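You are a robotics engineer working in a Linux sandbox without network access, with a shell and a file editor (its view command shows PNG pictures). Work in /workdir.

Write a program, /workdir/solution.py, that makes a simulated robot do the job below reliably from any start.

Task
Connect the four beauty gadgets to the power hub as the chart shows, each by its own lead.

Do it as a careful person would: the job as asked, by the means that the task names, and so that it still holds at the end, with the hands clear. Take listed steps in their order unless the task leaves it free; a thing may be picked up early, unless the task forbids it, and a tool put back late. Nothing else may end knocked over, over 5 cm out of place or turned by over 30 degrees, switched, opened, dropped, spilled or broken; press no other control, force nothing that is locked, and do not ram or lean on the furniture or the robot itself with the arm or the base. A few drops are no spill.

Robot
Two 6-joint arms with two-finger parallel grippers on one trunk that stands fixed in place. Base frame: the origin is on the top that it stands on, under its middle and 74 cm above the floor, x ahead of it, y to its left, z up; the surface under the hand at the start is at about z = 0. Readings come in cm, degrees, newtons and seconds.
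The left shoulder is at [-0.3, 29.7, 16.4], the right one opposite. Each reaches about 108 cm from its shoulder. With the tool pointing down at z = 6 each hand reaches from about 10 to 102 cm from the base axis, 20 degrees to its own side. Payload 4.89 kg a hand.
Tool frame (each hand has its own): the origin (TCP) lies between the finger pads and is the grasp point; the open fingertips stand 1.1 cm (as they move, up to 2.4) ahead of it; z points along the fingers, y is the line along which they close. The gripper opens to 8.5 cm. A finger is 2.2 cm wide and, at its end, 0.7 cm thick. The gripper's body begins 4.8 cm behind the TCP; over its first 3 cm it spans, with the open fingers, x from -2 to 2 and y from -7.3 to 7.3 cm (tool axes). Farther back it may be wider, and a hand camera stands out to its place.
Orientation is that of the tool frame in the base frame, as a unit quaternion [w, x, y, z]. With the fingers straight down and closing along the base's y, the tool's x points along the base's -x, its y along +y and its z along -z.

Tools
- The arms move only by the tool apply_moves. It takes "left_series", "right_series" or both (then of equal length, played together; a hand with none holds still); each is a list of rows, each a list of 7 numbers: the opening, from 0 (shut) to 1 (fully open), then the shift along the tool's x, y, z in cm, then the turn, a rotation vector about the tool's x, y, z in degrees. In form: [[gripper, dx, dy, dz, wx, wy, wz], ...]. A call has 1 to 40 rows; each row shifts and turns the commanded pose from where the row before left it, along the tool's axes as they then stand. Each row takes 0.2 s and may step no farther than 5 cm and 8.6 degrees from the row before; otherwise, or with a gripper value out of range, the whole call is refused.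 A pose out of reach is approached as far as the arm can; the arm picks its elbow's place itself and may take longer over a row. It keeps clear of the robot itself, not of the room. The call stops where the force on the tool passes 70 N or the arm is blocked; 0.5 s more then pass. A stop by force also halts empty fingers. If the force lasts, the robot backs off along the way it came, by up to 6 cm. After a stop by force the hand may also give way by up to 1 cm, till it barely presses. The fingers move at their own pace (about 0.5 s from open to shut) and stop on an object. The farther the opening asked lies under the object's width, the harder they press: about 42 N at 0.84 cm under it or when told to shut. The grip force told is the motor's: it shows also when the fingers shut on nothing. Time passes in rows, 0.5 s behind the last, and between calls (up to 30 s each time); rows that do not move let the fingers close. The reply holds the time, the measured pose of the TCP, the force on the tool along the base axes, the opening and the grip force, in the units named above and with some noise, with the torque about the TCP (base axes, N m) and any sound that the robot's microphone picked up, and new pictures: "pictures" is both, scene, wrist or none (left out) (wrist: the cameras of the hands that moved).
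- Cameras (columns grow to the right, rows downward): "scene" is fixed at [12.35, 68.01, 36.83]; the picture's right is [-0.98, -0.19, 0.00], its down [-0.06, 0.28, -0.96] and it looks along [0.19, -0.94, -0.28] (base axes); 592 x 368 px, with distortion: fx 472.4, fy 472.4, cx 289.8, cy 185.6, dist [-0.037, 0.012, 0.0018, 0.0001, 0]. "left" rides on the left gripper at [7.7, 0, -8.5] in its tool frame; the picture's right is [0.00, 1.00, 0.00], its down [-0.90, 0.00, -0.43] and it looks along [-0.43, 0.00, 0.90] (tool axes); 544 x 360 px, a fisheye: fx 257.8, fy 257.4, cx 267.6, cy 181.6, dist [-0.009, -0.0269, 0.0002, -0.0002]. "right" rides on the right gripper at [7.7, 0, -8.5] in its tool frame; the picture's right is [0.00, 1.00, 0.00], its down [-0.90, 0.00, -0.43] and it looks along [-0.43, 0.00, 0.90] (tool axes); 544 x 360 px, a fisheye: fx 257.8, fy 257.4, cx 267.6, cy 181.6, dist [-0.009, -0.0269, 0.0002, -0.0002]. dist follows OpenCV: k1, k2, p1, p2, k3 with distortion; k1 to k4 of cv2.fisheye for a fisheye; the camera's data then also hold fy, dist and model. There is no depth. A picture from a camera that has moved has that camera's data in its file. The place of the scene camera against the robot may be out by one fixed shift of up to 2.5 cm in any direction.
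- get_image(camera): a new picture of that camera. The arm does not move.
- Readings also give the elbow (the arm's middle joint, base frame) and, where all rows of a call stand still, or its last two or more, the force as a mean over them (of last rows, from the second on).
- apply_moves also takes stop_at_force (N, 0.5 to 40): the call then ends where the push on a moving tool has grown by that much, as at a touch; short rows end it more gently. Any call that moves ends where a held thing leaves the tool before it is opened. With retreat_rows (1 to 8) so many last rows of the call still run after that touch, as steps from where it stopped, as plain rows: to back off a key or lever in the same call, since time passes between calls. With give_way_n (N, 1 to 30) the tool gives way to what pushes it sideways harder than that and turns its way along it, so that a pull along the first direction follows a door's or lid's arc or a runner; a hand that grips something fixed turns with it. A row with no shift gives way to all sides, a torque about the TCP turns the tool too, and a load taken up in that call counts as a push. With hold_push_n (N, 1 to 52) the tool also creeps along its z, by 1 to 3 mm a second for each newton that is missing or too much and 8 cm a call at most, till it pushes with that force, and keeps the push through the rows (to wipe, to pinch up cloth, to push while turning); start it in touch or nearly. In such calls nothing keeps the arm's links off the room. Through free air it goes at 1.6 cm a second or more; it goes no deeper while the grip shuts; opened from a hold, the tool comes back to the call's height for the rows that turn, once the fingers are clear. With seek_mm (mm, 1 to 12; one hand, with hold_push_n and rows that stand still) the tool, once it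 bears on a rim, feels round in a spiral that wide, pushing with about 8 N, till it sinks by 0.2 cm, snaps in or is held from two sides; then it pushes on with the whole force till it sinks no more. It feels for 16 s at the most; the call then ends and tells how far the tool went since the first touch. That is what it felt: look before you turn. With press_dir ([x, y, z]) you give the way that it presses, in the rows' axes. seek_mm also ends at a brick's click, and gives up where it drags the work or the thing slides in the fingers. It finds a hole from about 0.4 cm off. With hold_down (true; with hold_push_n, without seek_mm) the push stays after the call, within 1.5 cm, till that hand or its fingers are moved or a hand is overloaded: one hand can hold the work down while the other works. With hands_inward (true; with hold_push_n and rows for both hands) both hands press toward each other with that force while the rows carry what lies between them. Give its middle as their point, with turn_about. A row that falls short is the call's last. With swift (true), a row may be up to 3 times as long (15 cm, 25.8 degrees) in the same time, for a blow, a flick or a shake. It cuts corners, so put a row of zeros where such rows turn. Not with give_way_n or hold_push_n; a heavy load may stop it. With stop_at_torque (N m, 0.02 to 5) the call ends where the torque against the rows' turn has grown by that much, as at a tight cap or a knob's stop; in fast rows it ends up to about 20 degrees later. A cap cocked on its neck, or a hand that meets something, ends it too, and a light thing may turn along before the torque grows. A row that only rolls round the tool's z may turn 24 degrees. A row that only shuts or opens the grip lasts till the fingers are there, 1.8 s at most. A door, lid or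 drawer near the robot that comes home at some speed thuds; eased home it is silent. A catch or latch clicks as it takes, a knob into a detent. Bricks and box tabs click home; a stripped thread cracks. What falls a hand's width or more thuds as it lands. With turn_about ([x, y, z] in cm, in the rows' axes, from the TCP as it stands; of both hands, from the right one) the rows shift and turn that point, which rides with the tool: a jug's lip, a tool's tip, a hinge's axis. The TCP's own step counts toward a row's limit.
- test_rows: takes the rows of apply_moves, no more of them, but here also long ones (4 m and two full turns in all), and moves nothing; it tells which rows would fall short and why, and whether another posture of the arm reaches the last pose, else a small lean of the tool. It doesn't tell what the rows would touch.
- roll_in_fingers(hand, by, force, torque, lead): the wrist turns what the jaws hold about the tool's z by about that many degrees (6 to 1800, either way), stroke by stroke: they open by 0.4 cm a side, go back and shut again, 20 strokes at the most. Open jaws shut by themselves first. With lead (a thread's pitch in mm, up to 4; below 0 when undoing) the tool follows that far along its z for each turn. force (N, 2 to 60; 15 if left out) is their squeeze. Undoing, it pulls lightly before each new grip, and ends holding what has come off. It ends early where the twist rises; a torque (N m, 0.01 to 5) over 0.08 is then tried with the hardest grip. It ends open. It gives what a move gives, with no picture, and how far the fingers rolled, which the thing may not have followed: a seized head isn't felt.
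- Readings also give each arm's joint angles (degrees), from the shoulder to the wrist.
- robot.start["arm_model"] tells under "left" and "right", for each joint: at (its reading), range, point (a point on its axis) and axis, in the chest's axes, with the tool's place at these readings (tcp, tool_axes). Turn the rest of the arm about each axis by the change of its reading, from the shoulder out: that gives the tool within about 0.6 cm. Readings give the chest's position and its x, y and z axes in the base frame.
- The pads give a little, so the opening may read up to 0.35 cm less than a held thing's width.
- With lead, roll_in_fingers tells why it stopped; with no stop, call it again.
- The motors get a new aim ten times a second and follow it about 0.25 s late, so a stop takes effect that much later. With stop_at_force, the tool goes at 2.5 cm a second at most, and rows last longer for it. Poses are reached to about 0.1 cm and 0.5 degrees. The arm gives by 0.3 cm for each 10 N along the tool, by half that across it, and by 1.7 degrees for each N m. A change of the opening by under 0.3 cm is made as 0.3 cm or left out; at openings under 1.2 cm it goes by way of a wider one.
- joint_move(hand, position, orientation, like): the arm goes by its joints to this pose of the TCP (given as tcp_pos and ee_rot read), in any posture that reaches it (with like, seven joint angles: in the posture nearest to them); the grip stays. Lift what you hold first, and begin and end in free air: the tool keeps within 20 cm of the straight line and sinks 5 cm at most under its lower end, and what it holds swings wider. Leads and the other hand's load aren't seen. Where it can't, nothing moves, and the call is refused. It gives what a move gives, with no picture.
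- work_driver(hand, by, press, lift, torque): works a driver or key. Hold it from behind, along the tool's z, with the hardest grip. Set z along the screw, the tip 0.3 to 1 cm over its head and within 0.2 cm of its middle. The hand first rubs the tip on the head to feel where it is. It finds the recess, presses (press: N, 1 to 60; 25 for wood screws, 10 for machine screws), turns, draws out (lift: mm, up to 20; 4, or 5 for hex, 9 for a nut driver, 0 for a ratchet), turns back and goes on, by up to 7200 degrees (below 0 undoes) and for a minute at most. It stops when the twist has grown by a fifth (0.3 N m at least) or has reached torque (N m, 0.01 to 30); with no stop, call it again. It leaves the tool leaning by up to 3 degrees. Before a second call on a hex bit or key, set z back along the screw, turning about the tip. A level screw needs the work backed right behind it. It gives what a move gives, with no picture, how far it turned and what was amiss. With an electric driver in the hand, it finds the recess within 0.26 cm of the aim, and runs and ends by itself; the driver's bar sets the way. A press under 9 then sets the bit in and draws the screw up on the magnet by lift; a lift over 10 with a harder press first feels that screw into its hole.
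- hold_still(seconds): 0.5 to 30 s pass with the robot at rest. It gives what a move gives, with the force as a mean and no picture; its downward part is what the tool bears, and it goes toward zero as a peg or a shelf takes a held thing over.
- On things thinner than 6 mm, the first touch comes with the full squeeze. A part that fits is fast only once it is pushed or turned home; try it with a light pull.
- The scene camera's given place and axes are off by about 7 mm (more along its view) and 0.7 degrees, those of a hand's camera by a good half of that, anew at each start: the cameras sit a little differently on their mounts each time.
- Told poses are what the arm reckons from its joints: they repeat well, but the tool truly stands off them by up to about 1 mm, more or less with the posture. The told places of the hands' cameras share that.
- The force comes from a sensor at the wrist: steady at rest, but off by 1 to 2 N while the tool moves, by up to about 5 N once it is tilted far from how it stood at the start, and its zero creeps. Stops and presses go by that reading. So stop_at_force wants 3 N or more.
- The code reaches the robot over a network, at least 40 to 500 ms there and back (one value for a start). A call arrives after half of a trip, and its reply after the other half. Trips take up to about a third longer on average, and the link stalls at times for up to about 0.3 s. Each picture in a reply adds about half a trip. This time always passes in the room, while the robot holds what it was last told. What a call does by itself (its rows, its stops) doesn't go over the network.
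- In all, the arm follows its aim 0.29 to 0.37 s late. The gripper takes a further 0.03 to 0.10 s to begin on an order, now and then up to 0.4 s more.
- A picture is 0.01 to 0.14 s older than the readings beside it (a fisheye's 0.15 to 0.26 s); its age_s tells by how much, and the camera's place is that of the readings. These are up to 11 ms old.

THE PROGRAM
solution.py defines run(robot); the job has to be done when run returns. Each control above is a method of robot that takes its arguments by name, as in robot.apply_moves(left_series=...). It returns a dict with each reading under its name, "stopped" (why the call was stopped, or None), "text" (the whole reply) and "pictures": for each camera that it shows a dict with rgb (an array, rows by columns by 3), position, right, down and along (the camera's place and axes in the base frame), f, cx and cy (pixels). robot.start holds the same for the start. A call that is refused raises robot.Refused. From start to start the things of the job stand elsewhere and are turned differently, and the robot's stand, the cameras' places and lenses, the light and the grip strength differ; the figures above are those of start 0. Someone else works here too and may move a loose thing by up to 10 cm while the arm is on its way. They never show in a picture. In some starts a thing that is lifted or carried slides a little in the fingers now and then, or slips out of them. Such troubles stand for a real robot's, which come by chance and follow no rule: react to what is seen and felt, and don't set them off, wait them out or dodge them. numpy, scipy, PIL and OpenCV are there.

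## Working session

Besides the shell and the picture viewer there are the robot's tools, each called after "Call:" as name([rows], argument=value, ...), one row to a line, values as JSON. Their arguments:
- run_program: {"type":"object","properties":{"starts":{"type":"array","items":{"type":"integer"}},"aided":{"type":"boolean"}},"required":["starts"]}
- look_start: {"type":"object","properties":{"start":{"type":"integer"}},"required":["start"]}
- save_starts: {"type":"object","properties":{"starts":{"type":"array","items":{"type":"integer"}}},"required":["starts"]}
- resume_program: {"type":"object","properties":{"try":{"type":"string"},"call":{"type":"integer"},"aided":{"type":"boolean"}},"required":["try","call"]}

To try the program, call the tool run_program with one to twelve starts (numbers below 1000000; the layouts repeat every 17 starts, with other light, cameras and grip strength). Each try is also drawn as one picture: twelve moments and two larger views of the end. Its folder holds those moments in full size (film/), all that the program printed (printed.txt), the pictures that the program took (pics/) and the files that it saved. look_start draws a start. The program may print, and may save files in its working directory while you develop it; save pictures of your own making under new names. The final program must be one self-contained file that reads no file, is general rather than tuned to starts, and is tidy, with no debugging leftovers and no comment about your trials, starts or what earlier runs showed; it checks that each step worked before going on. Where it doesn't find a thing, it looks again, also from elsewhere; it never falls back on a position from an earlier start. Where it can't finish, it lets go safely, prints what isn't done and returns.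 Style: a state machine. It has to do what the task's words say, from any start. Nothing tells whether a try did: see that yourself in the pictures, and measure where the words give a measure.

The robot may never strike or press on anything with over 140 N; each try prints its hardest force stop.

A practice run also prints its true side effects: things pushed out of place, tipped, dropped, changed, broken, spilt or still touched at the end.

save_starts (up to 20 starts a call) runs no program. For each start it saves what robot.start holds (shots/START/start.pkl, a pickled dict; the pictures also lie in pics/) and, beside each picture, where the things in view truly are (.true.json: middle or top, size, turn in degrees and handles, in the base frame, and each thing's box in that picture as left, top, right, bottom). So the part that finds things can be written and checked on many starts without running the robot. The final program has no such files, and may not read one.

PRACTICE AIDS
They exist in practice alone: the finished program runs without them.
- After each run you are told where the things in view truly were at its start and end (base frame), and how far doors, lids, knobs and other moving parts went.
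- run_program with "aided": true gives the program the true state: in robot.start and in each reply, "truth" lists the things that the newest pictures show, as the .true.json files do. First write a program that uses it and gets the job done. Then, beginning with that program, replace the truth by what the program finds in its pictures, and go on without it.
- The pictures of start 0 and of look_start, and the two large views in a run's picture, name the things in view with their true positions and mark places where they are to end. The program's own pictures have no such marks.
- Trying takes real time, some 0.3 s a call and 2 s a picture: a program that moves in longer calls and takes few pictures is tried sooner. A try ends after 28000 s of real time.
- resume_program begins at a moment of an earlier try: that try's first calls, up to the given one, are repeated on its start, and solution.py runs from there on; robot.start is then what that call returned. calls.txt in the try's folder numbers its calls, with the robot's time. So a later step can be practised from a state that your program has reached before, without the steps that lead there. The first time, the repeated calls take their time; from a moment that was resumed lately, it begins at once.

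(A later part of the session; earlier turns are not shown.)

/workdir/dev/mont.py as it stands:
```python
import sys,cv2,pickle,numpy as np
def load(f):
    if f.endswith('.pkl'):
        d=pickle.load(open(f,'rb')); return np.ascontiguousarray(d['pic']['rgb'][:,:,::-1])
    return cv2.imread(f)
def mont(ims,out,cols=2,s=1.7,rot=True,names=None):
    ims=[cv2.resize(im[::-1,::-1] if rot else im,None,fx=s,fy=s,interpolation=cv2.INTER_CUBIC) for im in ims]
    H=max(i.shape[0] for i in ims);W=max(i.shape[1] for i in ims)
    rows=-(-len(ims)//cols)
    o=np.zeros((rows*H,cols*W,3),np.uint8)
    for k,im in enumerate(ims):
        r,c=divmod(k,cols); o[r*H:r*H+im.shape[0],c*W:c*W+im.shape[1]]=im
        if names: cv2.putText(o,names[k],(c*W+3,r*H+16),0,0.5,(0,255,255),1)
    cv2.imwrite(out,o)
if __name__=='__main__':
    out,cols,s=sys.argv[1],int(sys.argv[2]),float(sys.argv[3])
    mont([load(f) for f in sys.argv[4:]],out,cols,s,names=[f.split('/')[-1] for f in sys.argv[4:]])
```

```bash
cd /workdir && cat src/30_devices.py
```

```text
# ---------------------------------------------------------------- finding devices and their ports

def hue_match(tints, model):
    """1 where the colour is the device's, 0 where it is not."""
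    logs = np.log(tints + 0.02)
    gap = np.hypot(logs[..., 0] - logs[..., 1] - model.hue[0], logs[..., 2] - logs[..., 1] - model.hue[1])
    reach = 0.07 + 0.25 * np.hypot(*model.hue)
    return np.clip(2 * (1.25 - gap / reach), 0, 1) * (tints[..., 1] > 0.3)


def on_face(middle, yaw, across, up):
    """Points on an upright face that is seen when looking toward `yaw`."""
    across, up = grid(np.asarray(across, float), np.asarray(up, float))
    return middle + across[..., None] * attitude(yaw)[:, 1] + up[..., None] * UP


def port_near(view, place, yaw, kind, reach=(0.3, 0.3), window=(1.1, 0.65)):
    """The dark opening nearest in shape to a port, within `reach` of a place on a face. Also its likeness."""
    step = 0.04
    across, up = (step * np.arange(-round(half / step), round(half / step) + 1) for half in np.add(reach, window))
    face = on_face(place, yaw, across, up)
    grey = view.tints(face).mean(-1)
    y, z = grid(*(step * np.arange(-round(half / step), round(half / step) + 1) for half in window))
    y, z = np.abs(y) / kind.socket_width * 2, np.abs(z) / kind.socket_height * 2
    shape = blur(((np.hypot(y, z) if kind is BARREL else np.maximum(y, z)) > 1).astype(np.float32), 2.0)
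    likeness = cv2.matchTemplate(grey, shape, cv2.TM_CCOEFF_NORMED)
    i, j = np.unravel_index(np.argmax(likeness), likeness.shape)
    patch = np.s_[i:i + shape.shape[0], j:j + shape.shape[1]]
    bright, dark = np.median(grey[patch][shape > 0.9]), np.median(grey[patch][shape < 0.4])
    weight = np.clip((bright - grey[patch]) / max(bright - dark, 1e-3) - 0.3, 1e-6, 0.4) * (shape < 0.97) + 1e-9
    middle = (face[patch] * weight[..., None]).sum((0, 1)) / weight.sum()
    return middle, float(likeness[i, j]) if dark < 0.8 * bright else 0.0


class Device:
    """The hub or a gadget: the middle of its face at port height, and the heading into that face."""

    def __init__(self, model, place=None, yaw=0.0):
        self.model, self.place, self.yaw = model, place, yaw

    def is_found(self):
        return self.place is not None

    def at(self, depth=0.0, across=0.0, height=PORT_HEIGHT):
        return self.place + attitude(self.yaw) @ [depth, across, height - PORT_HEIGHT]

    def port(self, number):
        return self.at(across=self.model.ports[number][0])

    def holds(self, points, margin):
        """Which points lie in the device, or within the margin of it."""
        depth, across, _ = np.moveaxis((points - self.place) @ attitude(self.yaw), -1, 0)
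        top = self.model.top
        height = np.where(depth > top.depth - top.half_depth - margin, top.height, BASE_HEIGHT)
        return ((depth > -margin) & (depth < BASE_DEPTH + margin)
                & (np.abs(across) < self.model.width / 2 + margin) & (points[..., 2] < height + margin))

    def handle(self):
        return self.at(*self.model.handle[:3])

    def top_holds(self):
        """Poses of a hand that holds the gadget from above, the best first."""
        handle = self.model.handle
        for share, yaw in itertools.product((1.0, 0.5, 0.0, -0.5), handle.yaws):
            pose = on_table(self.handle(), self.yaw + yaw, share * handle.lean, handle.height)
            yield pose._replace(roll=handle.roll)

    def solids(self):
        """Points on the rounded corners of the base, and around the upper part."""
        top, half = self.model.top, np.array([BASE_DEPTH, self.model.width, BASE_HEIGHT]) / 2
        ways = np.array(list(itertools.product((-3, -1, 1, 3), repeat=3)))
        base = np.sign(ways) * (half - ROUNDING) + ROUNDING * ways / np.linalg.norm(ways, axis=1, keepdims=True)
        upper = [(*point, z) for point in ring(0, 1)[:, 1:] * top[2:4] + top[:2] for z in (BASE_HEIGHT, top.height)]
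        return [self.at(height=0.0) + solid @ attitude(self.yaw).T for solid in (base + half * (1, 0, 1), upper)]

    def likeness(self, view):
        """How well the device's colour fills its face and ends at the face's borders."""
        half = self.model.width / 2
        inside = on_face(self.place, self.yaw, np.linspace(0.9 - half, half - 0.9, 15), (-2.0, -0.9, 0.8, 2.3))
        beside = on_face(self.place, self.yaw, (-half - 0.5, half + 0.5), (-1.5, -0.5, 0.5))
        below = on_face(self.place, self.yaw, np.linspace(1 - half, half - 1, 9), (-PORT_HEIGHT - 0.7,))
        if view.sees(inside).mean() < 0.6:
            return 0.0
        filled = hue_match(view.tints(inside), self.model)[view.sees(inside)].mean()
        return float(filled - 0.5 * hue_match(view.tints(beside), self.model).mean()
                     - hue_match(view.tints(below), self.model).mean())

    def squared_yaw(self, view):
        """The heading that makes the line where the face meets the table sharpest."""
        half, hue = self.model.width / 2 - 1.3, np.array(self.model.hue)
        across, ups = np.linspace(-half, half, 60), np.arange(-0.9, 0.9, 0.05) - PORT_HEIGHT
        yaws, sharpness = self.yaw + np.arange(-14, 14.1, 0.5), []
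        for yaw in yaws:
            logs = np.log(view.tints(on_face(self.place, yaw, across, ups)) + 0.02)
            own = np.clip((logs[..., ::2] - logs[..., 1:2]) @ hue / (hue @ hue), -0.5, 1.5).mean(0)
            sharpness.append(np.sum((own[3:] - own[:-3]) ** 2))
        weight = np.maximum(sharpness - np.percentile(sharpness, 75), 1e-9)
        return float(weight @ yaws / weight.sum())


def dark_spots(view):
    """Where small dark spots in the picture would be if they were ports."""
    grey = blur(view.rgb.mean(2), 0.7)
    contrast = 1 - grey / (cv2.morphologyEx(grey, cv2.MORPH_CLOSE, np.ones((13, 13), np.uint8)) + 1)
    count, _, stats, middles = cv2.connectedComponentsWithStats((contrast > 0.22).astype(np.uint8))
    small = (stats[:, cv2.CC_STAT_AREA] >= 4) & (stats[:, 2:4].max(1) < 30)
    spots = view.at_height(middles[small], PORT_HEIGHT)
    offset = spots - view.eye()
    return spots[view.sees(spots) & (offset[:, 0] > 10) & (np.linalg.norm(offset, axis=1) < 42)]


def find_device(views, model):
    """The device, if one of the views shows a free port in its face; else None."""
    best, best_score = None, 1.55
    for view in views:
        for spot in dark_spots(view):
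            if hue_match(view.tints(on_face(spot, 0, (-1.4, -1.1, 1.1, 1.4), (-0.3, 0.3))), model).mean() < 0.5:
                continue
            for across, kind in model.ports:
                port, likeness = port_near(view, spot, 0.0, kind)
                if likeness < 0.6:
                    continue
                port = view.at_height(view.project(port), PORT_HEIGHT)
                aslant = abs(yaw_of(port - view.eye())) / 250
                for yaw in range(-40, 41, 4):
                    device = Device(model, port - across * attitude(yaw)[:, 1], float(yaw))
                    score = likeness + device.likeness(view) - aslant - abs(yaw) / 400
                    if score > best_score:
                        best, best_score = (view, device, port, across), score
    if best is None:
        return None
    view, device, port, across = best
    for _ in range(2):
        device.yaw = device.squared_yaw(view)
        device.place = port - across * attitude(device.yaw)[:, 1]
    device.score = best_score  #DBG
    return device


class Shade:
    """Where one view shows a device's colour, to be matched with the outline of its base."""

    def __init__(self, view, model, low, high):
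        pixels = np.stack(np.meshgrid(*map(np.arange, view.rgb.shape[1::-1])), -1)
        table = view.at_height(pixels, 0.0)[..., :2]
        self.view = view
        self.seen = view.sees(view.eye() + 30 * view.ray(pixels)) & ((table > low) & (table < high)).all(-1)
        self.own = hue_match(blur(view.rgb, 0.7) / view.camera.table_colour, model)

    def match(self, device):
        """How many pixels speak for the device in this place, less those against it; and how many could."""
        hulls = [cv2.convexHull(self.view.project(solid).astype(np.float32))[:, 0] for solid in device.solids()]
        low = np.maximum(np.vstack(hulls).min(0) - 1, 0).astype(int)
        high = np.maximum(np.vstack(hulls).max(0) + 2, low).astype(int)
        patch = np.s_[low[1]:high[1], low[0]:high[0]]
        own, seen = self.own[patch], self.seen[patch]
        if not own.size:
            return 0.0, 0.0
        base, top = (cv2.fillConvexPoly(np.zeros(own.shape, np.uint8), ((hull - low) * 16).astype(np.int32), 255,
                                        cv2.LINE_AA, 4) * seen / 255 for hull in hulls)
        bare = base * (1 - top)
        return np.sum((bare + top) * own - bare * (1 - own)), np.sum(bare + top * own)


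def find_by_outline(views, model, low, high):
    """The device, if the views show its base on the part of the table between two corners; else None."""
    shades = [Shade(view, model, np.subtract(low, (6, 12)), high) for view in views]
    middles = itertools.product(*(np.arange(a + 5, b - 4, 2.0) for a, b in zip(low, high)))

    def placed(x, y, yaw):
        return Device(model, np.array([x, y, PORT_HEIGHT]) - heading(yaw) * BASE_DEPTH / 2, yaw)

    def match(pose):
        return np.sum([shade.match(placed(*pose)) for shade in shades], 0)

    best = max(((x, y, 0.0) for x, y in middles), key=lambda pose: match(pose)[0])
    steps = np.array(list(itertools.product((0, -1, 1), repeat=3))) * [1, 1, 8]
    for size in (1, 1, 1, 0.5, 0.5, 0.25, 0.25, 0.12, 0.12, 0.06):
        best = max(best + size * steps, key=lambda pose: match(pose)[0])
    score, most = match(best)
    trace("outline", model.name, best, score / (most + 1), round(most))  #DBG
    return placed(*best) if score > 0.35 * most + 100 else None
```

```bash
cd /workdir && ls runs/024_start46 | head -30; cat dev/lg.sh dev/odd.sh dev/ph.sh; grep -n "" runs/024_start46/log.txt | cut -c1-210 | sed -n 1,200p | tail -120
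```

```text
calls.txt
film
film.png
log.txt
pics
printed.txt
solution.py
v001.pkl
v002.pkl
v003.pkl
v004.pkl
v005.pkl
v006.pkl
v007.pkl
v008.pkl
v009.pkl
v010.pkl
v011.pkl
v012.pkl
v013.pkl
v014.pkl
v015.pkl
v016.pkl
v017.pkl
v018.pkl
v019.pkl
v020.pkl
v021.pkl
v022.pkl
v023.pkl
#!/bin/bash
# lg.sh run [from] [count]
grep -v "^\[[0-9]*\] \(power\|lit\|nail\|wax\|brush\|calibrate\)\|call None \[\]" /workdir/runs/$1/log.txt | sed 's/, /,/g; s/ lead in the / /; s/ lead in / /; s/ of the power hub//' | cut -c1-${W:-170} | tail -n +${2:-1} | head -${3:-60}
#!/bin/bash
# odd.sh run : the irregular lines of each log
for d in /workdir/runs/$1*; do echo "--- $(basename $d) moves $(grep -c '== move' $d/log.txt) pokes $(grep -c 'push [1-9]' $d/log.txt) press $(grep -c 'PRESS' $d/log.txt)"
grep "PUT DOWN\|MISSED\|GONE\|NO HOLD\|NO LAND\|DROPPED\|NOT LAND\|BAD\|CARRY\|seated\|leant\|left the tool\|passed its\|blocked\|heard\|other arm" $d/log.txt | sed 's/, /,/g' | cut -c1-${W:-130} | head -${2:-8}; done
#!/bin/bash
for d in /workdir/runs/$1*; do awk -v d=$(basename $d) '/grasp/{g=$8" "$9" "$10" "$11" "$12" "$13" "$14" "$15} /PRESS HOME/{ if(g!=""){print "-- " d " " g; g=""}; print; n=3; next} n>0&&/relief|push|lean/{print; n--} /==|seen/{n=0}' $d/log.txt; done | sed 's/, /,/g; s/^\[[0-9]*\] *//; s/raised//; s/ lead in//; s/of the power hub//; s/PRESS HOME/PH/' | paste -sd'|' | sed 's/|--/\n--/g; s/|PH/\n   PH/g; s/|relief/ rel/g; s/|push [0-9]/ >/g' | cut -c1-215
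31:[19] outline wax warmer [66.12, 17.81, 4.96] 0.97 3098
32:[20] outline wax warmer [66.12, 17.87, 4.48] 0.97 8201
33:[20] holding wax warmer [65.71, 17.84, 13.65] 1.96 [1.08, -1.23, 0.14]
34:[20]   lifted 1.96 [1.0, 1.2, -10.7]
35:[20]   there [46.77, -22.55, 14.18] 1.96 [0.9, 0.8, -11.0]
36:[20]   down [46.69, -22.54, 13.71] 1.96 [0.8, 0.9, -10.8]
37:[23] power hub ([42.52, -8.57, 2.96], -0.7, 1.98)
38:[23] lit mirror ([41.99, 15.93, 2.96], -0.1, 1.77)
39:[23] brush washer ([42.43, -33.05, 2.96], 1.1, 1.95)
40:[23] nail drill ([42.43, 5.16, 2.96], -0.4, 1.95)
41:[23] wax warmer ([42.06, -22.67, 2.96], -0.1, 1.88)
42:[27] seen red[40]l(37,6,1)l(37,-1,0) yel[40]A(33,-10,2)C(33,-17,1) bla[40]l(36,-24,13)l(38,-31,13) blu[40]A(30,16,-14)A(28,9,-12)
43:[28] == move blue for red handle [12.0, 17.0] moves 1
44:[28] cord 99 200 [12.49, 16.82, 2.4] -111 0 True w 0.28
45:[28] lay at [28.0, 21.0] -15 w 0.23
46:[32] seen red[40]l(37,6,0)l(37,-1,0) yel[40]A(33,-10,2)C(33,-17,1) bla[40]l(36,-24,13)l(38,-31,13) blu[40]A(27,25,-5)C(26,19,18)
47:[32] == red plug at [37.0, 6.0] try 1
48:[34] plug barrel [38.18, 5.83, 0.63] ypr [0.0, -1.0, 2.0] fit 0.92 way 0.0
49:[34] grasp True width 1.15 raised 0.01 the red lead in the lit mirror
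50:[35] align w 1.15 mid -0.0 tip -0.01 pitch -0.19 fit 0.9 port [42.03, 16.0] [0.04, 0.07] 0.96
51:[35]   push 0 0.21/6 0.57/7 0.86/6 1.03/10 1.15/18 1.33/23 1.65/24 [0.0, -0.13] [-1.0, 2.0]
52:[36] PRESS HOME 1.15 fit 0.84 yaw 0.02 droop 7.85 [1.15, -0.01, 0.06]
53:[36]   lean 4.0 [-0.01, 0.07, -0.01]
54:[36]   relief 0.69 [0.3, 0.5, -1.2]
55:[36]   push 0 1.13/13 1.17/21 1.27/27 1.36/34 1.39/45 1.39/56 [0.07, -0.74] [0.0, 5.0]
56:[37] PRESS HOME 1.15 fit 0.88 yaw 0.16 droop 4.19 [1.14, -0.03, 0.03]
57:[37]   lean 4.0 [-0.0, 0.04, -0.0]
58:[37]   relief 0.69 [0.5, 0.4, -0.4]
59:[37]   push 0 1.14/13 1.19/21 1.28/28 1.35/36 1.37/46 1.36/56 [0.01, -0.67] [-0.0, 5.0]
60:[38] PRESS HOME 1.14 fit 0.89 yaw -0.55 droop 10.5 [1.14, -0.02, 0.07]
61:[38]   lean 4.0 [-0.05, -0.05, -0.04]
62:[38]   relief 0.69 [0.5, 0.5, -1.6]
63:[38]   push 0 1.08/14 1.19/21 1.24/29 1.44/34 1.46/43 1.47/53 [0.0, -0.69] [-0.0, 4.0]
64:[39] PRESS HOME 1.14 fit 0.93 yaw 0.11 droop 3.69 [1.14, -0.03, 0.03]
65:[39]   lean 4.0 [0.0, 0.02, 0.0]
66:[39]   relief 0.69 [0.4, 0.7, -0.5]
67:[39]   push 0 1.12/13 1.16/22 1.22/29 1.38/35 1.41/46 1.40/56 [-0.03, -0.64] [0.0, 5.0]
68:[40] PRESS HOME 1.14 fit 0.88 yaw 0.19 droop 3.44 [1.15, -0.02, -0.02]
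69:[40]   lean 4.0 [-0.08, 0.02, 0.01]
70:[40]   relief 0.69 [0.9, -0.1, -0.5]
71:[40]   push 0 1.15/13 1.21/21 1.33/29 1.43/34 1.45/43 1.46/53 [-0.01, -0.65] [-1.0, 4.0]
72:[41] PRESS HOME 1.15 fit 0.9 yaw -0.01 droop 5.4 [1.15, -0.04, 0.04]
73:[41]   lean 4.0 [-0.07, -0.0, 0.06]
74:[41]   relief 0.69 [0.1, 0.3, -1.8]
75:[41]   push 0 1.12/15 1.17/21 1.27/28 1.45/34 1.46/43 1.47/53 [0.02, -0.69] [-1.0, 3.0]
76:[41] == red plug at [37.0, -1.0] try 2
77:[43] plug barrel [38.16, -1.42, 0.54] ypr [-30.0, -0.0, 1.0] fit 0.97 way 0.0
78:[43] grasp True width 1.15 raised -0.07 the red lead in port 1 of the power hub
79:[44] align w 1.15 mid -0.06 tip -0.07 pitch -0.27 fit 0.91 port [42.48, -3.1] [-0.11, 0.07] 0.97
80:[44]   push 0 0.28/3 0.50/7 0.70/11 1.03/11! 1.15/13! [0.04, -0.01] [1.0, 1.0]
81:[48] seen yel[40]A(33,-10,1)C(33,-17,0) bla[40]l(36,-24,13)l(38,-31,13) blu[40]A(27,25,-5)C(26,19,18)
82:[49] == move black for yellow handle [20.0, -31.0] moves 1
83:[49] cord 99 199 [20.41, -31.33, 2.4] -74 0 True w 0.28
84:[49] lay at [35.0, 7.0] 0 w 0.28
85:[53] seen yel[40]A(33,-10,1)C(33,-17,1) bla[40]l(34,10,-17)l(33,4,19) blu[40]A(27,25,-4)C(26,19,19)
86:[54] == move yellow for yellow handle [16.0, -14.0] moves 1
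87:[54] cord 90 199 [16.37, -11.76, 2.4] -122 0 True w 0.28
88:[54] lay at [33.0, -23.0] 0 w 0.28
89:[58] seen yel[40]A(29,-18,-1)A(32,-25,15) bla[40]l(34,10,-17)l(33,4,19) blu[40]A(27,25,-5)C(26,19,19)
90:[58] == yellow plug at [29.0, -18.0] try 1
91:[60] plug USB-A [30.66, -17.56, 0.29] ypr [-2.0, 1.0, -0.0] fit 0.85 way 0.0
92:[60] grasp True width 1.79 raised -0.18 the yellow lead in port 4 of the power hub
93:[61] align w 1.79 mid -0.11 tip -0.18 pitch -1.54 fit 0.95 port [42.49, -13.88] [0.15, 0.03] 0.98
94:[61]   push 0 0.23/3 0.47/7 0.82/8 1.09/9! 1.10/13! [0.06, 0.06] [3.0, 3.0]
95:[61] == yellow plug at [32.0, -25.0] try 2
96:[63] plug USB-C [33.84, -25.85, 0.43] ypr [-26.0, -0.0, -2.0] fit 0.84 way 0.0
97:[63] grasp True width 1.4 raised -0.02 the yellow lead in the brush washer
98:[64] align w 1.4 mid 0.03 tip 0.03 pitch -0.23 fit 0.84 port [42.52, -33.03] [0.1, 0.02] 0.95
99:[64]   push 0 0.05/7 0.19/11 0.32/16 0.72/16! 0.73/19! [0.05, 0.03] [2.0, 1.0]
100:[68] seen bla[40]l(34,10,-17)l(33,4,19) blu[40]A(27,25,-5)C(26,19,19)
101:[69] == move black for black handle [17.0, 7.0] moves 2
102:[69] call 4 (left hand): force changed by as much as was asked; the commanded po ["left joints allow a turn about the tool's z of: [110.0, -230.0]"] [17.6, 9.0, 2.4]
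103:[69] cord 90 199 [17.56, 9.03, 2.4] -112 0 False w 0.21
104:[69] lay at [30.0, -7.0] 0 w 0.21
105:[73] seen bla[40]l(26,-1,8)l(26,-10,14) blu[40]A(27,25,-4)C(26,19,19)
106:[73] == black plug at [26.0, -10.0] try 1
107:[75] plug barrel [27.06, -9.99, 0.64] ypr [14.0, -1.0, 0.0] fit 0.96 way 0.0
108:[75] grasp True width 1.13 raised 0.02 the black lead in port 3 of the power hub
109:[76] align w 1.15 mid -0.01 tip -0.01 pitch -0.26 fit 0.94 port [42.57, -10.26] [0.03, 0.02] 0.98
110:[76]   push 0 0.19/5 0.39/11 0.50/15 0.76/18 0.99/21 1.40/22 [0.05, 0.47] [2.0, 6.0]
111:[76] call 1 (left hand): the held thing left the tool; the commanded pose is now ["left joints allow a turn about the tool's z of: [220.0, -130.0]"] [41.0, -10.2, 5.6]
112:[77] PRESS HOME 0.5 fit 0.88 yaw -1.85 droop 10.35 [0.57, 0.05, -0.01]
113:[77]   lean 4.0 [-0.04, 0.02, -0.02]
114:[77]   relief 0.69 [-1.3, 1.3, -1.1]
115:[77]   push 0 0.53/16 0.62/21 0.71/30 0.87/34 1.23/34! 1.24/38! [-0.05, -0.29] [3.0, 4.0]
116:[77] == black plug at [26.0, -1.0] try 2
117:[79] plug barrel [27.57, 0.58, 0.66] ypr [43.0, 1.0, 0.0] fit 0.97 way 0.0
118:[79] grasp True width 1.15 raised 0.09 the black lead in the nail drill
119:[80] align w 1.15 mid 0.09 tip 0.08 pitch -0.24 fit 0.94 port [42.51, 5.2] [0.08, 0.04] 0.96
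120:[80]   push 0 0.20/6 0.44/9 0.62/16 0.78/20 1.14/21 1.45/21 [0.06, 0.06] [1.0, 6.0]
121:[81] PRESS HOME 0.62 fit 0.81 yaw -0.93 droop 5.71 [0.81, -0.01, -0.01]
122:[81]   lean 4.0 [0.09, -0.08, 0.04]
123:[81]   relief 0.71 [-3.9, 1.1, 0.5]
124:[81]   push 0 0.77/16 1.22/14! 1.23/18! [-0.02, -0.12] [-1.0, 2.0]
125:[85] seen blu[40]A(27,25,-5)C(26,19,19)
126:[86] == move blue for blue handle [10.0, 21.0] moves 2
127:[86] cord 90 200 [10.6, 22.01, 2.6] 69 15 True w 0.21
128:[86] lay at [35.0, -23.0] 0 w 0.21
129:[90] seen blu[38]A(27,-20,-16)C(30,-26,17)
130:[90] == blue plug at [27.0, -20.0] try 1
131:[92] plug USB-A [28.1, -20.33, 0.9] ypr [-15.0, -8.0, 47.0] fit 0.71 way 1.0
132:[92] grasp True width 1.84 raised 0.21 the blue lead in port 2 of the power hub
133:[93] align w 1.84 mid 0.05 tip -0.26 pitch -8.01 fit 0.86 port [42.55, -6.62] [-0.06, 0.04] 0.95
134:[93]   push 0 0.28/4 0.30/11 0.30/21 0.85/18 0.99/22! 0.99/28! [0.03, -0.03] [-1.0, 1.0]
135:[93] == blue plug at [30.0, -26.0] try 2
136:[95] plug USB-C [30.62, -27.81, 0.37] ypr [-50.0, 2.0, -2.0] fit 0.82 way 4.0
137:[95] grasp True width 1.4 raised -0.03 the blue lead in the wax warmer
138:[96] align w 1.4 mid 0.66 tip 0.58 pitch -2.33 fit 0.74 port [42.14, -22.61] [0.07, 0.06] 0.95
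139:[96]   push 0 -0.18/18 -0.14/24 [-0.11, -0.06] [2.0, 3.0]
140:[97] align w 1.4 mid -0.04 tip -0.08 pitch -0.9 fit 0.77 port [42.66, -22.66] [0.52, -0.05] 0.97
141:[97]   push 1 -0.49/27 [-0.02, 0.03] [7.0, 3.0]
142:[98] align w 1.4 mid -0.1 tip -0.09 pitch 0.35 fit 0.85 port [42.64, -22.65] [-0.02, 0.01] 0.93
143:[98]   push 2 -0.47/26 [-0.03, -0.17] [5.0, 4.0]
144:[99] align w 1.4 mid -0.12 tip -0.11 pitch 0.4 fit 0.74 port [42.6, -22.66] [-0.04, -0.01] 0.93
145:[99]   push 3 -0.40/21 -0.33/29 [0.07, -0.02] [4.0, 4.0]
146:[100] align w 1.4 mid -0.15 tip -0.11 pitch 1.31 fit 0.84 port [42.66, -22.65] [0.06, 0.01] 0.94
147:[100]   push 4 -0.37/21 -0.38/29 [-0.13, -0.07] [3.0, 3.0]
148:[101] align w 1.4 mid -0.17 tip -0.13 pitch 1.34 fit 0.86 port [42.64, -22.66] [-0.02, -0.01] 0.94
149:[101]   push 5 -0.12/12 0.29/11! 0.30/16! [-0.0, 0.28] [2.0, 2.0]
150:[105] seen
```

```bash
cd /workdir && cat dev/build.py; cat dev/exp5.py | head -60; sed -n 1,5p runs/024_start46/calls.txt | cut -c1-200; grep -c "" runs/024_start46/calls.txt; cat runs/024_start46/printed.txt | head; cat dev/vm.py
```

```text
import glob,sys
s=''.join(open(f).read() for f in sorted(glob.glob('/workdir/src/*.py')))
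if 'final' in sys.argv: s=''.join(l for l in s.splitlines(True) if not l.rstrip().endswith('#DBG'))
open('/workdir/solution.py','w').write(s); compile(s,'s','exec'); print(len(s.splitlines()),'lines')

def run(robot):
    j=Job(robot); j.make_room(); j.calibrate(); h=j.hand; j.find_devices()
    h.move(Pose(np.array([40.,24,36]),-45,15))
    h.look(h.camera_at([65.5,33,35],20,-95))
    h.look(h.camera_at([66,32,28],20,-95))
    if j.devices[MIRROR].is_found(): h.look(h.camera_at([66,22,26],20,-95))
    h.look(h.camera_at([65.5,33,35],20,-95))
    h.move(Pose(np.array([45.,26,38]),-45,15))
    r=j.right
    print(r.reply['right_joint angles'])
    P=Pose(np.array([44.,-13.5,24]),180,-84)
    r.swing(P,REACHING); print(r.reply['right_joint angles'],r.measured()[0],r.reply['stopped'])
    r.move(P.raised_to(13.5),P.shifted([4,0,-11]),opening=5.5); print(r.reply['right_joint angles'],r.measured()[0],r.reply['stopped'],r.force())
    robot.get_image(camera='scene')
    r.move(P); r.swing(r.pose_at(PARKED),PARKED); print(r.reply['right_joint angles'],r.measured()[0],r.reply['stopped'])
1 1.7 s apply_moves
2 3.2 s apply_moves
3 5.4 s joint_move
4 7.2 s apply_moves
5 9.6 s apply_moves
456
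Not done: the red lead in the lit mirror
import sys,pickle,numpy as np
sys.path.insert(0,'/workdir/dev')
from mont import mont
# vm.py cols scale run:n,n,n run:n ...
ims=[];names=[]
for a in sys.argv[3:]:
    r,ns=a.split(':')
    import glob; r=glob.glob(f'/workdir/runs/{r}')[0]
    for n in ns.split(','):
        f=sorted(glob.glob(r+'/v*.pkl'))[-1] if n=='e' else f'{r}/v{int(n):03d}.pkl'
        ims.append(np.ascontiguousarray(pickle.load(open(f,'rb'))['rgb'][:,:,::-1])); names.append(r.split('/')[-1]+' '+f[-7:-4])
mont(ims,'/workdir/view/m.png',int(sys.argv[1]),float(sys.argv[2]),names=names)
```

```bash
cd /workdir && cat src/10_camera.py src/20_plugs.py
```

```text
# ---------------------------------------------------------------- geometry and pictures

DOWN = np.diag([-1.0, 1.0, -1.0])
UP = np.array([0.0, 0.0, 1.0])


def attitude(yaw, pitch=0.0, roll=0.0):
    """Axes of a thing whose x points `yaw` degrees to the left and `pitch` degrees upward."""
    return Rotation.from_euler("ZYX", [yaw, -pitch, roll], degrees=True).as_matrix()


def tool_axes(yaw, lean):
    """Tool axes with the fingers down, leaning `lean` degrees toward the heading `yaw`."""
    return attitude(yaw, lean) @ DOWN


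def heading(yaw):
    return attitude(yaw)[:, 0]


def yaw_of(direction):
    return float(np.degrees(np.arctan2(direction[1], direction[0])))


def wrap(angle):
    return (angle + 180.0) % 360.0 - 180.0


def turned(rotvec):
    return Rotation.from_rotvec(rotvec).as_matrix()


def rotvec_of(axes):
    return Rotation.from_matrix(axes).as_rotvec()


def axes_of(quaternion):
    return Rotation.from_quat(np.roll(quaternion, -1)).as_matrix()


def blur(image, sigma):
    return cv2.GaussianBlur(image, (0, 0), sigma)


def sample(image, pixels):
    """The image's values at sub-pixel places, given as a rows x columns x 2 array."""
    pixels = pixels.astype(np.float32)
    return cv2.remap(image, pixels[..., 0], pixels[..., 1], cv2.INTER_LINEAR)


def picture_axes(picture):
    left, _, right = np.linalg.svd(np.column_stack([picture[k] for k in ("right", "down", "along")]))
    return left @ right


class Camera:
    """The hand's camera: its place in the tool frame, as told and as calibrated, and its colour cast."""

    def __init__(self, reading, side):
        axes, picture = axes_of(reading[side + "_ee_rot"]), reading["pictures"][side]
        self.told_place = axes.T @ (np.asarray(picture["position"]) - reading[side + "_tcp_pos"])
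        self.told_axes = axes.T @ picture_axes(picture)
        self.error = np.zeros(6)
        self.table_colour = np.ones(3, np.float32)

    def pose(self):
        return self.told_place + self.error[:3], self.told_axes @ turned(np.radians(self.error[3:]))


class View:
    """A picture of the hand's fisheye camera, with the tool's pose at that moment."""

    def __init__(self, picture, camera, opening):
        self.rgb = np.asarray(picture["rgb"], np.float32)
        self.focal = np.array([picture["f"], picture["fy"]])
        self.middle = np.array([picture["cx"], picture["cy"]])
        self.dist = np.asarray(picture["dist"], float)
        self.camera, self.opening = camera, opening
        self.axes = picture_axes(picture) @ camera.told_axes.T
        self.tcp = np.asarray(picture["position"]) - self.axes @ camera.told_place

    def eye(self):
        return self.tcp + self.axes @ self.camera.pose()[0]

    def bent(self, angle):
        k, square = self.dist, angle * angle
        return angle * (1 + square * (k[0] + square * (k[1] + square * (k[2] + square * k[3]))))

    def project_tool(self, points):
        place, axes = self.camera.pose()
        seen = (np.asarray(points) - place) @ axes
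        radius = np.hypot(seen[..., 0], seen[..., 1]) + 1e-9
        angle = np.minimum(np.arctan2(radius, seen[..., 2]), 1.4)
        return seen[..., :2] * (self.bent(angle) / radius)[..., None] * self.focal + self.middle

    def project(self, points):
        return self.project_tool((np.asarray(points) - self.tcp) @ self.axes)

    def ray(self, pixels):
        flat = (np.asarray(pixels, float) - self.middle) / self.focal
        radius = np.linalg.norm(flat, axis=-1, keepdims=True) + 1e-9
        angle = radius
        for _ in range(8):
            angle = angle + radius - self.bent(angle)
        seen = np.concatenate([flat / radius * np.sin(angle), np.cos(angle)], -1)
        return seen @ (self.axes @ self.camera.pose()[1]).T

    def tints(self, points):
        """The colours at these points, as multiples of the table's colour."""
        return sample(self.rgb, self.project(points)) / self.camera.table_colour

    def sees(self, points):
        """Which points lie in the picture and are not behind the gripper."""
        place = self.camera.pose()[0]
        rays = (np.asarray(points) - self.tcp) @ self.axes - place
        level = place + rays * ((OPEN_TIP - place[2]) / np.maximum(rays[..., 2:], 1e-3))
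        between = (np.abs(level[..., 1]) < self.opening / 2 - 0.4) & (level[..., 0] > -7)
        offset = self.project(points) - self.middle
        inside = (np.hypot(offset[..., 0], offset[..., 1]) < 240) & (np.abs(offset[..., 1]) < 172)
        return inside & (between | (level[..., 0] > FINGER_HALF_WIDTH + 0.4))

    def at_height(self, pixels, height):
        ray, eye = self.ray(pixels), self.eye()
        return eye + ray * ((height - eye[2]) / ray[..., 2:])


# ---------------------------------------------------------------- calibration on the fingertips

def fingertip_edges(opening):
    """Points on the edges of the open pads (tool frame), and beside each a point on its brighter side."""
    inner, far, near, tip, root = opening / 2 - 0.133, -0.84, 1.045, 0.8, -2.617
    rubber, outer = inner + 0.303, inner + 0.818
    edges = [((far, inner, tip - 0.3), (far, inner, tip - 2.0), (0, -1, 0), 8),
             ((far + 0.3, inner, tip), (near - 0.3, inner, tip), (0, -1, 0), 8),
             ((near, inner + 0.05, tip), (near, inner + 0.2, tip), (0, 0, 1), 6),
             ((near, rubber, tip - 0.3), (near, rubber, root + 0.3), (0, 1, 0), 10),
             ((near, outer, tip - 1.1), (near, outer, root + 0.3), (0, -1, 0), 10),
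             ((near, rubber + 0.1, root), (near, outer - 0.1, root), (0, 0, 1), 5)]
    points, ahead, bright = [], [], []
    for mirror in (np.array([1, 1, 1]), np.array([1, -1, 1])):
        for start, end, side, count in edges:
            line = np.linspace(start, end, count)
            points.append(line * mirror)
            ahead.append((line + 0.02 * np.subtract(end, start)) * mirror)
            bright.append((line + 0.05 * np.array(side)) * mirror)
    return np.vstack(points), np.vstack(ahead), np.vstack(bright)


def calibrate(views):
    """Corrects the camera's mount so that the open fingertips show where they are. Returns the misfit (px)."""
    view, camera = views[0], views[0].camera
    grey = np.median([v.rgb.mean(2) for v in views], axis=0).astype(np.float32)
    points, ahead, bright = fingertip_edges(view.opening)
    camera.error = np.zeros(6)
    pixels = view.project_tool(points)
    normal = (view.project_tool(ahead) - pixels) @ np.array([[0.0, 1.0], [-1.0, 0.0]])
    normal /= np.linalg.norm(normal, axis=1, keepdims=True)
    normal *= np.sign(np.sum(normal * (view.project_tool(bright) - pixels), 1))[:, None]

    def slopes(image, places):
        return sample(image, places + 0.7 * normal) - sample(image, places - 0.7 * normal)

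    def placed(error):
        camera.error = np.asarray(error, float)
        return view.project_tool(points)

    soft, steps = blur(np.log(grey + 10), 1.3), np.arange(-1.1, 1.11, 0.1)
    trials = [(x, y, z, 0, 0, 0) for x in steps for y in steps for z in steps]
    scores = np.clip(slopes(soft, np.array([placed(t) for t in trials])), -0.12, 0.12).sum(1)
    error = np.array(trials[int(np.argmax(scores))], float)
    sharp, reach = blur(grey, 0.6), np.linspace(-2.5, 2.5, 21)
    for _ in range(3):
        pixels = placed(error)
        slope = slopes(sharp, pixels + reach[:, None, None] * normal)
        weight = np.maximum(slope - 0.5 * np.maximum(slope.max(0), 0), 1e-6)
        found = pixels + normal * ((weight * reach[:, None]).sum(0) / weight.sum(0))[:, None]

        def misfit(e):
            return np.concatenate([np.sum((placed(e) - found) * normal, 1), e[:3] / 0.5, e[3:] / 0.3])

        error = least_squares(misfit, error, loss="soft_l1", f_scale=0.4).x
    return float(np.median(np.abs(misfit(error)[:-6])))


# ---------------------------------------------------------------- finding plugs and cords

CELL = 0.1


def grid(xs, ys):
    return np.meshgrid(xs, ys, indexing="ij")


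def learn_table_colour(views):
    """Takes the table's colour from views that look straight down on it."""
    across, along = grid(np.arange(-8, 8, 0.4), np.arange(-8, 8, 0.4))
    patch = np.stack([across, along, 0 * along], -1)
    colours = [sample(v.rgb, v.project(patch + v.eye() * [1, 1, 0])).reshape(-1, 3) for v in views]
    views[0].camera.table_colour = np.median(np.vstack(colours), 0).astype(np.float32)


def paint(tints, colour):
    """A measure that rises by about 1 from the bare table, lit or shaded, to a lead of this colour."""
    red, green, blue = np.moveaxis(np.log(tints + 0.03), -1, 0)
    if colour == "red":
        return np.clip((red - green) / 0.8, 0, 1)
    if colour == "blue":
        return np.clip((blue - red) / 1.0, 0, 1)
    if colour == "yellow":
        return np.clip((green - blue) / 0.7, 0, 1)
    return -np.maximum(np.maximum(red, green), blue - 0.2) / 0.7


def covered(view, points):
    """Which points of a map lie behind something large that is not table, such as an arm."""
    red, _, blue = np.moveaxis(np.log(view.tints(points[2::5, 2::5]) + 0.03), -1, 0)
    other = ((blue - red > 0.22) | (red < -0.68)).astype(np.uint8)
    small, large = (cv2.getStructuringElement(cv2.MORPH_ELLIPSE, (size, size)) for size in (7, 11))
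    return cv2.resize(cv2.dilate(cv2.erode(other, small), large), points.shape[1::-1]) > 0


class Plan:
    """Views redrawn as one map of the table, with the places where each lead's colour shows."""

    def __init__(self, views, low, high):
        self.views, self.low = views, np.asarray(low[:2], float)
        xs, ys = grid(*(np.arange(a, b, CELL) for a, b in zip(low[:2], high[:2])))
        self.points = np.stack([xs, ys, np.full_like(xs, 0.5)], -1)
        nearest, self.tints = np.full(xs.shape, np.inf), np.ones(self.points.shape, np.float32)
        for view in views:
            shown = view.sees(self.points) & ~covered(view, self.points)
            distance = np.where(shown, np.linalg.norm(self.points - view.eye(), axis=-1), np.inf)
            self.tints[distance < nearest] = view.tints(self.points)[distance < nearest]
            nearest = np.minimum(nearest, distance)
        self.seen = np.isfinite(nearest)
        logs = np.log(self.tints + 0.03)
        table = cv2.resize(ndimage.median_filter(logs[2::5, 2::5], (11, 11, 1)), logs.shape[1::-1])
        red, green, blue = np.moveaxis(logs - table, -1, 0)
        dark = np.clip(-green, 0, 1)
        masks = {"red": red - green > 0.16 + 0.17 * dark,
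                 "blue": (blue - green > 0.4 - 0.15 * dark) & (red - green < 0.03),
                 "yellow": (green - blue > 0.27 + 0.3 * dark) & (red - green < 0.3)}
        coloured = ndimage.binary_dilation(masks["red"] | masks["blue"] | masks["yellow"])
        masks["black"] = (np.maximum(red, green) < -0.46) & ~coloured
        self.masks = {colour: mask.astype(np.float32) for colour, mask in masks.items()}
        self.leads = np.max(list(self.masks.values()), 0)

    def at(self, image, points):
        """The values of a map-sized image at a list or a grid of points."""
        if points.ndim == 2:
            return self.at(image, points[None])[0]
        return sample(image, (points[..., 1::-1] - self.low[::-1]) / CELL)

    def view_of(self, points):
        """The view that shows all these points from nearest, or None."""
        views = [view for view in self.views if view.sees(points).all()]
        return min(views, key=lambda view: np.linalg.norm(view.eye() - points.mean(0)), default=None)

    def plug_guesses(self, colour):
        """The places (middle of the body) and headings that look like a plug, the best first."""
        own = self.masks[colour]
        likely = own + 0.6 * (self.leads - own)
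        thick = blur(own, 3.5)
        thick[1::2], thick[:, 1::2] = 0, 0
        places = self.points[thick > 0.55][:4000]
        if not len(places):
            return []
        zones = [(likely, 1.0, np.linspace(-1.15, 1.15, 7), (-0.4, 0, 0.4)),
                 (likely, 0.4, (-1.6, -1.9, -2.2, -2.5), (0,)),
                 (own, -0.3, (1.6, 1.9), (-0.45, 0.45)),
                 (own, -0.4, (2.6, 2.9, 3.2), (-0.2, 0, 0.2)),
                 (own, -0.6, (-1, 0, 1), (-1.3, 1.3)),
                 (own, -0.3, (-1.8, -2.3), (-0.65, 0.65))]
        yaws = np.arange(-180, 180, 10)
        scores = np.zeros((len(places), len(yaws)))
        for image, weight, along, across in zones:
            zone = np.array([(x, y, 0) for x in along for y in across])
            for i, yaw in enumerate(yaws):
                scores[:, i] += weight * self.at(image, places[:, None] + zone @ attitude(yaw).T).mean(1)
        guesses, best = [], scores.max(1)
        while best.max() > 1.0 and len(guesses) < 5:
            i = int(np.argmax(best))
            yaw = float(yaws[np.argmax(scores[i])])
            guesses.append((places[i], yaw, float(best[i])))
            offset = (places - places[i]) @ attitude(yaw)
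            best[(np.abs(offset[:, 0]) < 2.6) & (np.abs(offset[:, 1]) < 1.0)] = 0
        return guesses


def ring(x, radius):
    angles = np.linspace(0, 2 * np.pi, 20, endpoint=False)
    return np.column_stack([np.full(20, x), radius * np.cos(angles), radius * np.sin(angles)])


def plug_parts(kind):
    """The corners of the body, less its rounded edges, and of the strain relief."""
    front, back, width, height = 0.0, -kind.body, kind.width - 0.1, kind.height - 0.07
    if kind is BARREL:
        body = np.vstack([ring(front, width / 2), ring(back, width / 2)])
    else:
        body = np.array([(x, y * width, z * height) for x in (front, back) for y in (-0.5, 0.5) for z in (-0.5, 0.5)])
    return body, np.vstack([ring(-kind.body, RELIEF_RADII[0]), ring(-kind.body - kind.relief, RELIEF_RADII[1])])


class Plug:
    """A plug's pose, and how well its outline fits the pictures."""

    def __init__(self, colour, kind, place, axes):
        self.colour, self.kind, self.place, self.axes = colour, kind, np.asarray(place, float), axes
        self.fit = self.sureness = 0.0
        self.in_hand, self.view = False, None

    def copy(self):
        return Plug(self.colour, self.kind, self.place, self.axes)

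    def at(self, along, across=0.0, up=0.0):
        return self.place + self.axes @ [along, across, up]

    def middle(self):
        return self.at(-self.kind.body / 2)

    def yaw(self):
        return yaw_of(self.axes[:, 0])

    def pitch(self):
        return float(np.degrees(np.arcsin(self.axes[2, 0])))

    def outline(self, view):
        """Points on the outline (plug frame), their pixels and the outward normals there."""
        parts = plug_parts(self.kind)
        pixels = [view.project(self.place + part @ self.axes.T).astype(np.float32) for part in parts]
        orders = [cv2.convexHull(p, returnPoints=False)[:, 0] for p in pixels]
        points, normals = [], []
        for own, other in ((0, 1), (1, 0)):
            loop = np.append(orders[own], orders[own][0])
            sides = np.diff(pixels[own][loop], axis=0)
            lengths = np.linalg.norm(sides, axis=1) + 1e-6
            run = np.append(0, np.cumsum(lengths))
            for way in np.linspace(0, run[-1], 24 if own else 56, endpoint=False):
                i = int(np.searchsorted(run, way, "right")) - 1
                share = (way - run[i]) / lengths[i]
                point = parts[own][loop[i]] * (1 - share) + parts[own][loop[i + 1]] * share
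                pixel = pixels[own][loop[i]] + share * sides[i]
                hidden = cv2.pointPolygonTest(pixels[other][orders[other]], tuple(map(float, pixel)), True) > -1.5
                hidden = hidden or self.in_hand and abs(point[1]) > self.kind.width / 2 - 0.2
                if not hidden and point[0] > 0.1 - self.kind.body - self.kind.relief:
                    points.append(point)
                    normals.append(np.array([sides[i][1], -sides[i][0]]) / lengths[i])
        points = np.array(points)
        return points, view.project(self.place + points @ self.axes.T), np.array(normals)

    def edges(self, view, reach):
        """Where the picture shows the outline, within `reach` cm of where it is expected, and how surely."""
        points, pixels, normals = self.outline(view)
        reach = max(reach * view.focal[0] / np.linalg.norm(self.middle() - view.eye()), 1.5)
        steps = np.arange(-reach - 1, reach + 1, 0.25)[:, None]
        line = pixels + steps[..., None] * normals
        inner, outer = (sample(view.rgb, line + side * normals) / view.camera.table_colour for side in (-1, 1))
        drop = (paint(inner, self.colour) - paint(outer, self.colour)) * (1 - 0.35 * (steps / reach) ** 2)
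        contrast = np.linalg.norm(inner - outer, axis=-1) * (np.abs(steps - steps[np.argmax(drop, 0), 0]) < 1.6)
        weight = np.maximum(contrast - 0.75 * contrast.max(0), 1e-9)
        found = pixels + normals * ((weight * steps).sum(0) / weight.sum(0))[:, None]
        return points, found, normals, np.clip(drop.max(0) / 0.2 - 0.5, 0, 1)

    def refine(self, views, slack, reaches=(0.45, 0.3, 0.15), about=-1.3):
        """Fits the outline to the views, moving it within its slack and turning it about a point of its axis."""
        place, axes, pivot = self.place, self.axes, np.array([about, 0, 0])
        change = np.zeros(6)

        def settle(change):
            self.axes = axes @ turned(np.radians(change[3:]))
            self.place = place + axes @ (pivot + change[:3]) - self.axes @ pivot

        def misfit(change):
            settle(change)
            gaps = [trust * np.sum((view.project(self.place + points @ self.axes.T) - found) * normals, 1)
                    for view, (points, found, normals, trust) in zip(views, edges)]
            return np.concatenate(gaps + [change / slack])

        for reach in reaches:
            edges = [self.edges(view, reach) for view in views]
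            change = least_squares(misfit, change, loss="soft_l1", f_scale=0.4, max_nfev=12).x
            gaps = misfit(change)[:-6]
        trust = np.concatenate([edge[3] for edge in edges])
        self.fit = float(np.mean(trust * np.exp(-(gaps / (trust + 1e-3) / 0.9) ** 2)))
        return self


# How far a plug may be from where it is thought to be: along (cm) and about (degrees) its own axes.
LYING = np.array([1.0, 1.0, 0.03, 1.0, 1.0, 20.0])
ON_EDGE = np.array([1.0, 0.03, 1.0, 1.0, 20.0, 1.0])
PROPPED = np.array([1.0, 0.5, 0.5, 8.0, 5.0, 5.0])
IN_HAND = np.array([0.02, 0.01, 0.5, 0.1, 2.0, 0.1])
IN_PORT = np.array([0.03, 0.05, 0.02, 1.0, 6.0, 6.0])
SEATED = np.array([0.4, 0.4, 0.03, 1.0, 1.0, 5.0])


def lying_plug(view, colour, kind, middle, yaw):
    """The plug of this kind that best fits a guess, lying flat or standing on its edge."""
    front = middle * [1, 1, 0] + heading(yaw) * kind.body / 2
    plug = Plug(colour, kind, front + UP * kind.height / 2, attitude(yaw)).refine([view], LYING)
    if kind is not BARREL and plug.fit < 0.75:
        on_edge = Plug(colour, kind, front + UP * kind.width / 2, attitude(yaw, 0, 90)).refine([view], ON_EDGE)
        if on_edge.fit > plug.fit + 0.1:
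            return on_edge
    return plug


def plugs_in(plan, colour, kinds):
    """The plugs of a colour that lie on the mapped part of the table."""
    plugs = []
    for middle, yaw, score in plan.plug_guesses(colour):
        view = plan.view_of(middle + np.outer((2, -2.5), heading(yaw)))
        if view is not None:
            plug = max((lying_plug(view, colour, kind, middle, yaw) for kind in kinds), key=lambda p: p.fit)
            plug.view, plug.sureness = view, plug.fit + score - 1.4
            plugs.append(plug)
    return plugs
```

```bash
cd /workdir && ls runs/024_start46/pics | grep png | sed -n 33,48p; python3 dev/vm.py 3 1.0 024_start46:35,36,37,38,40,41
```

```text
118_left.png
119_left.png
120_left.png
121_left.png
123_left.png
130_left.png
142_left.png
155_left.png
168_left.png
181_left.png
194_left.png
207_left.png
222_left.png
224_left.png
230_left.png
242_left.png
```

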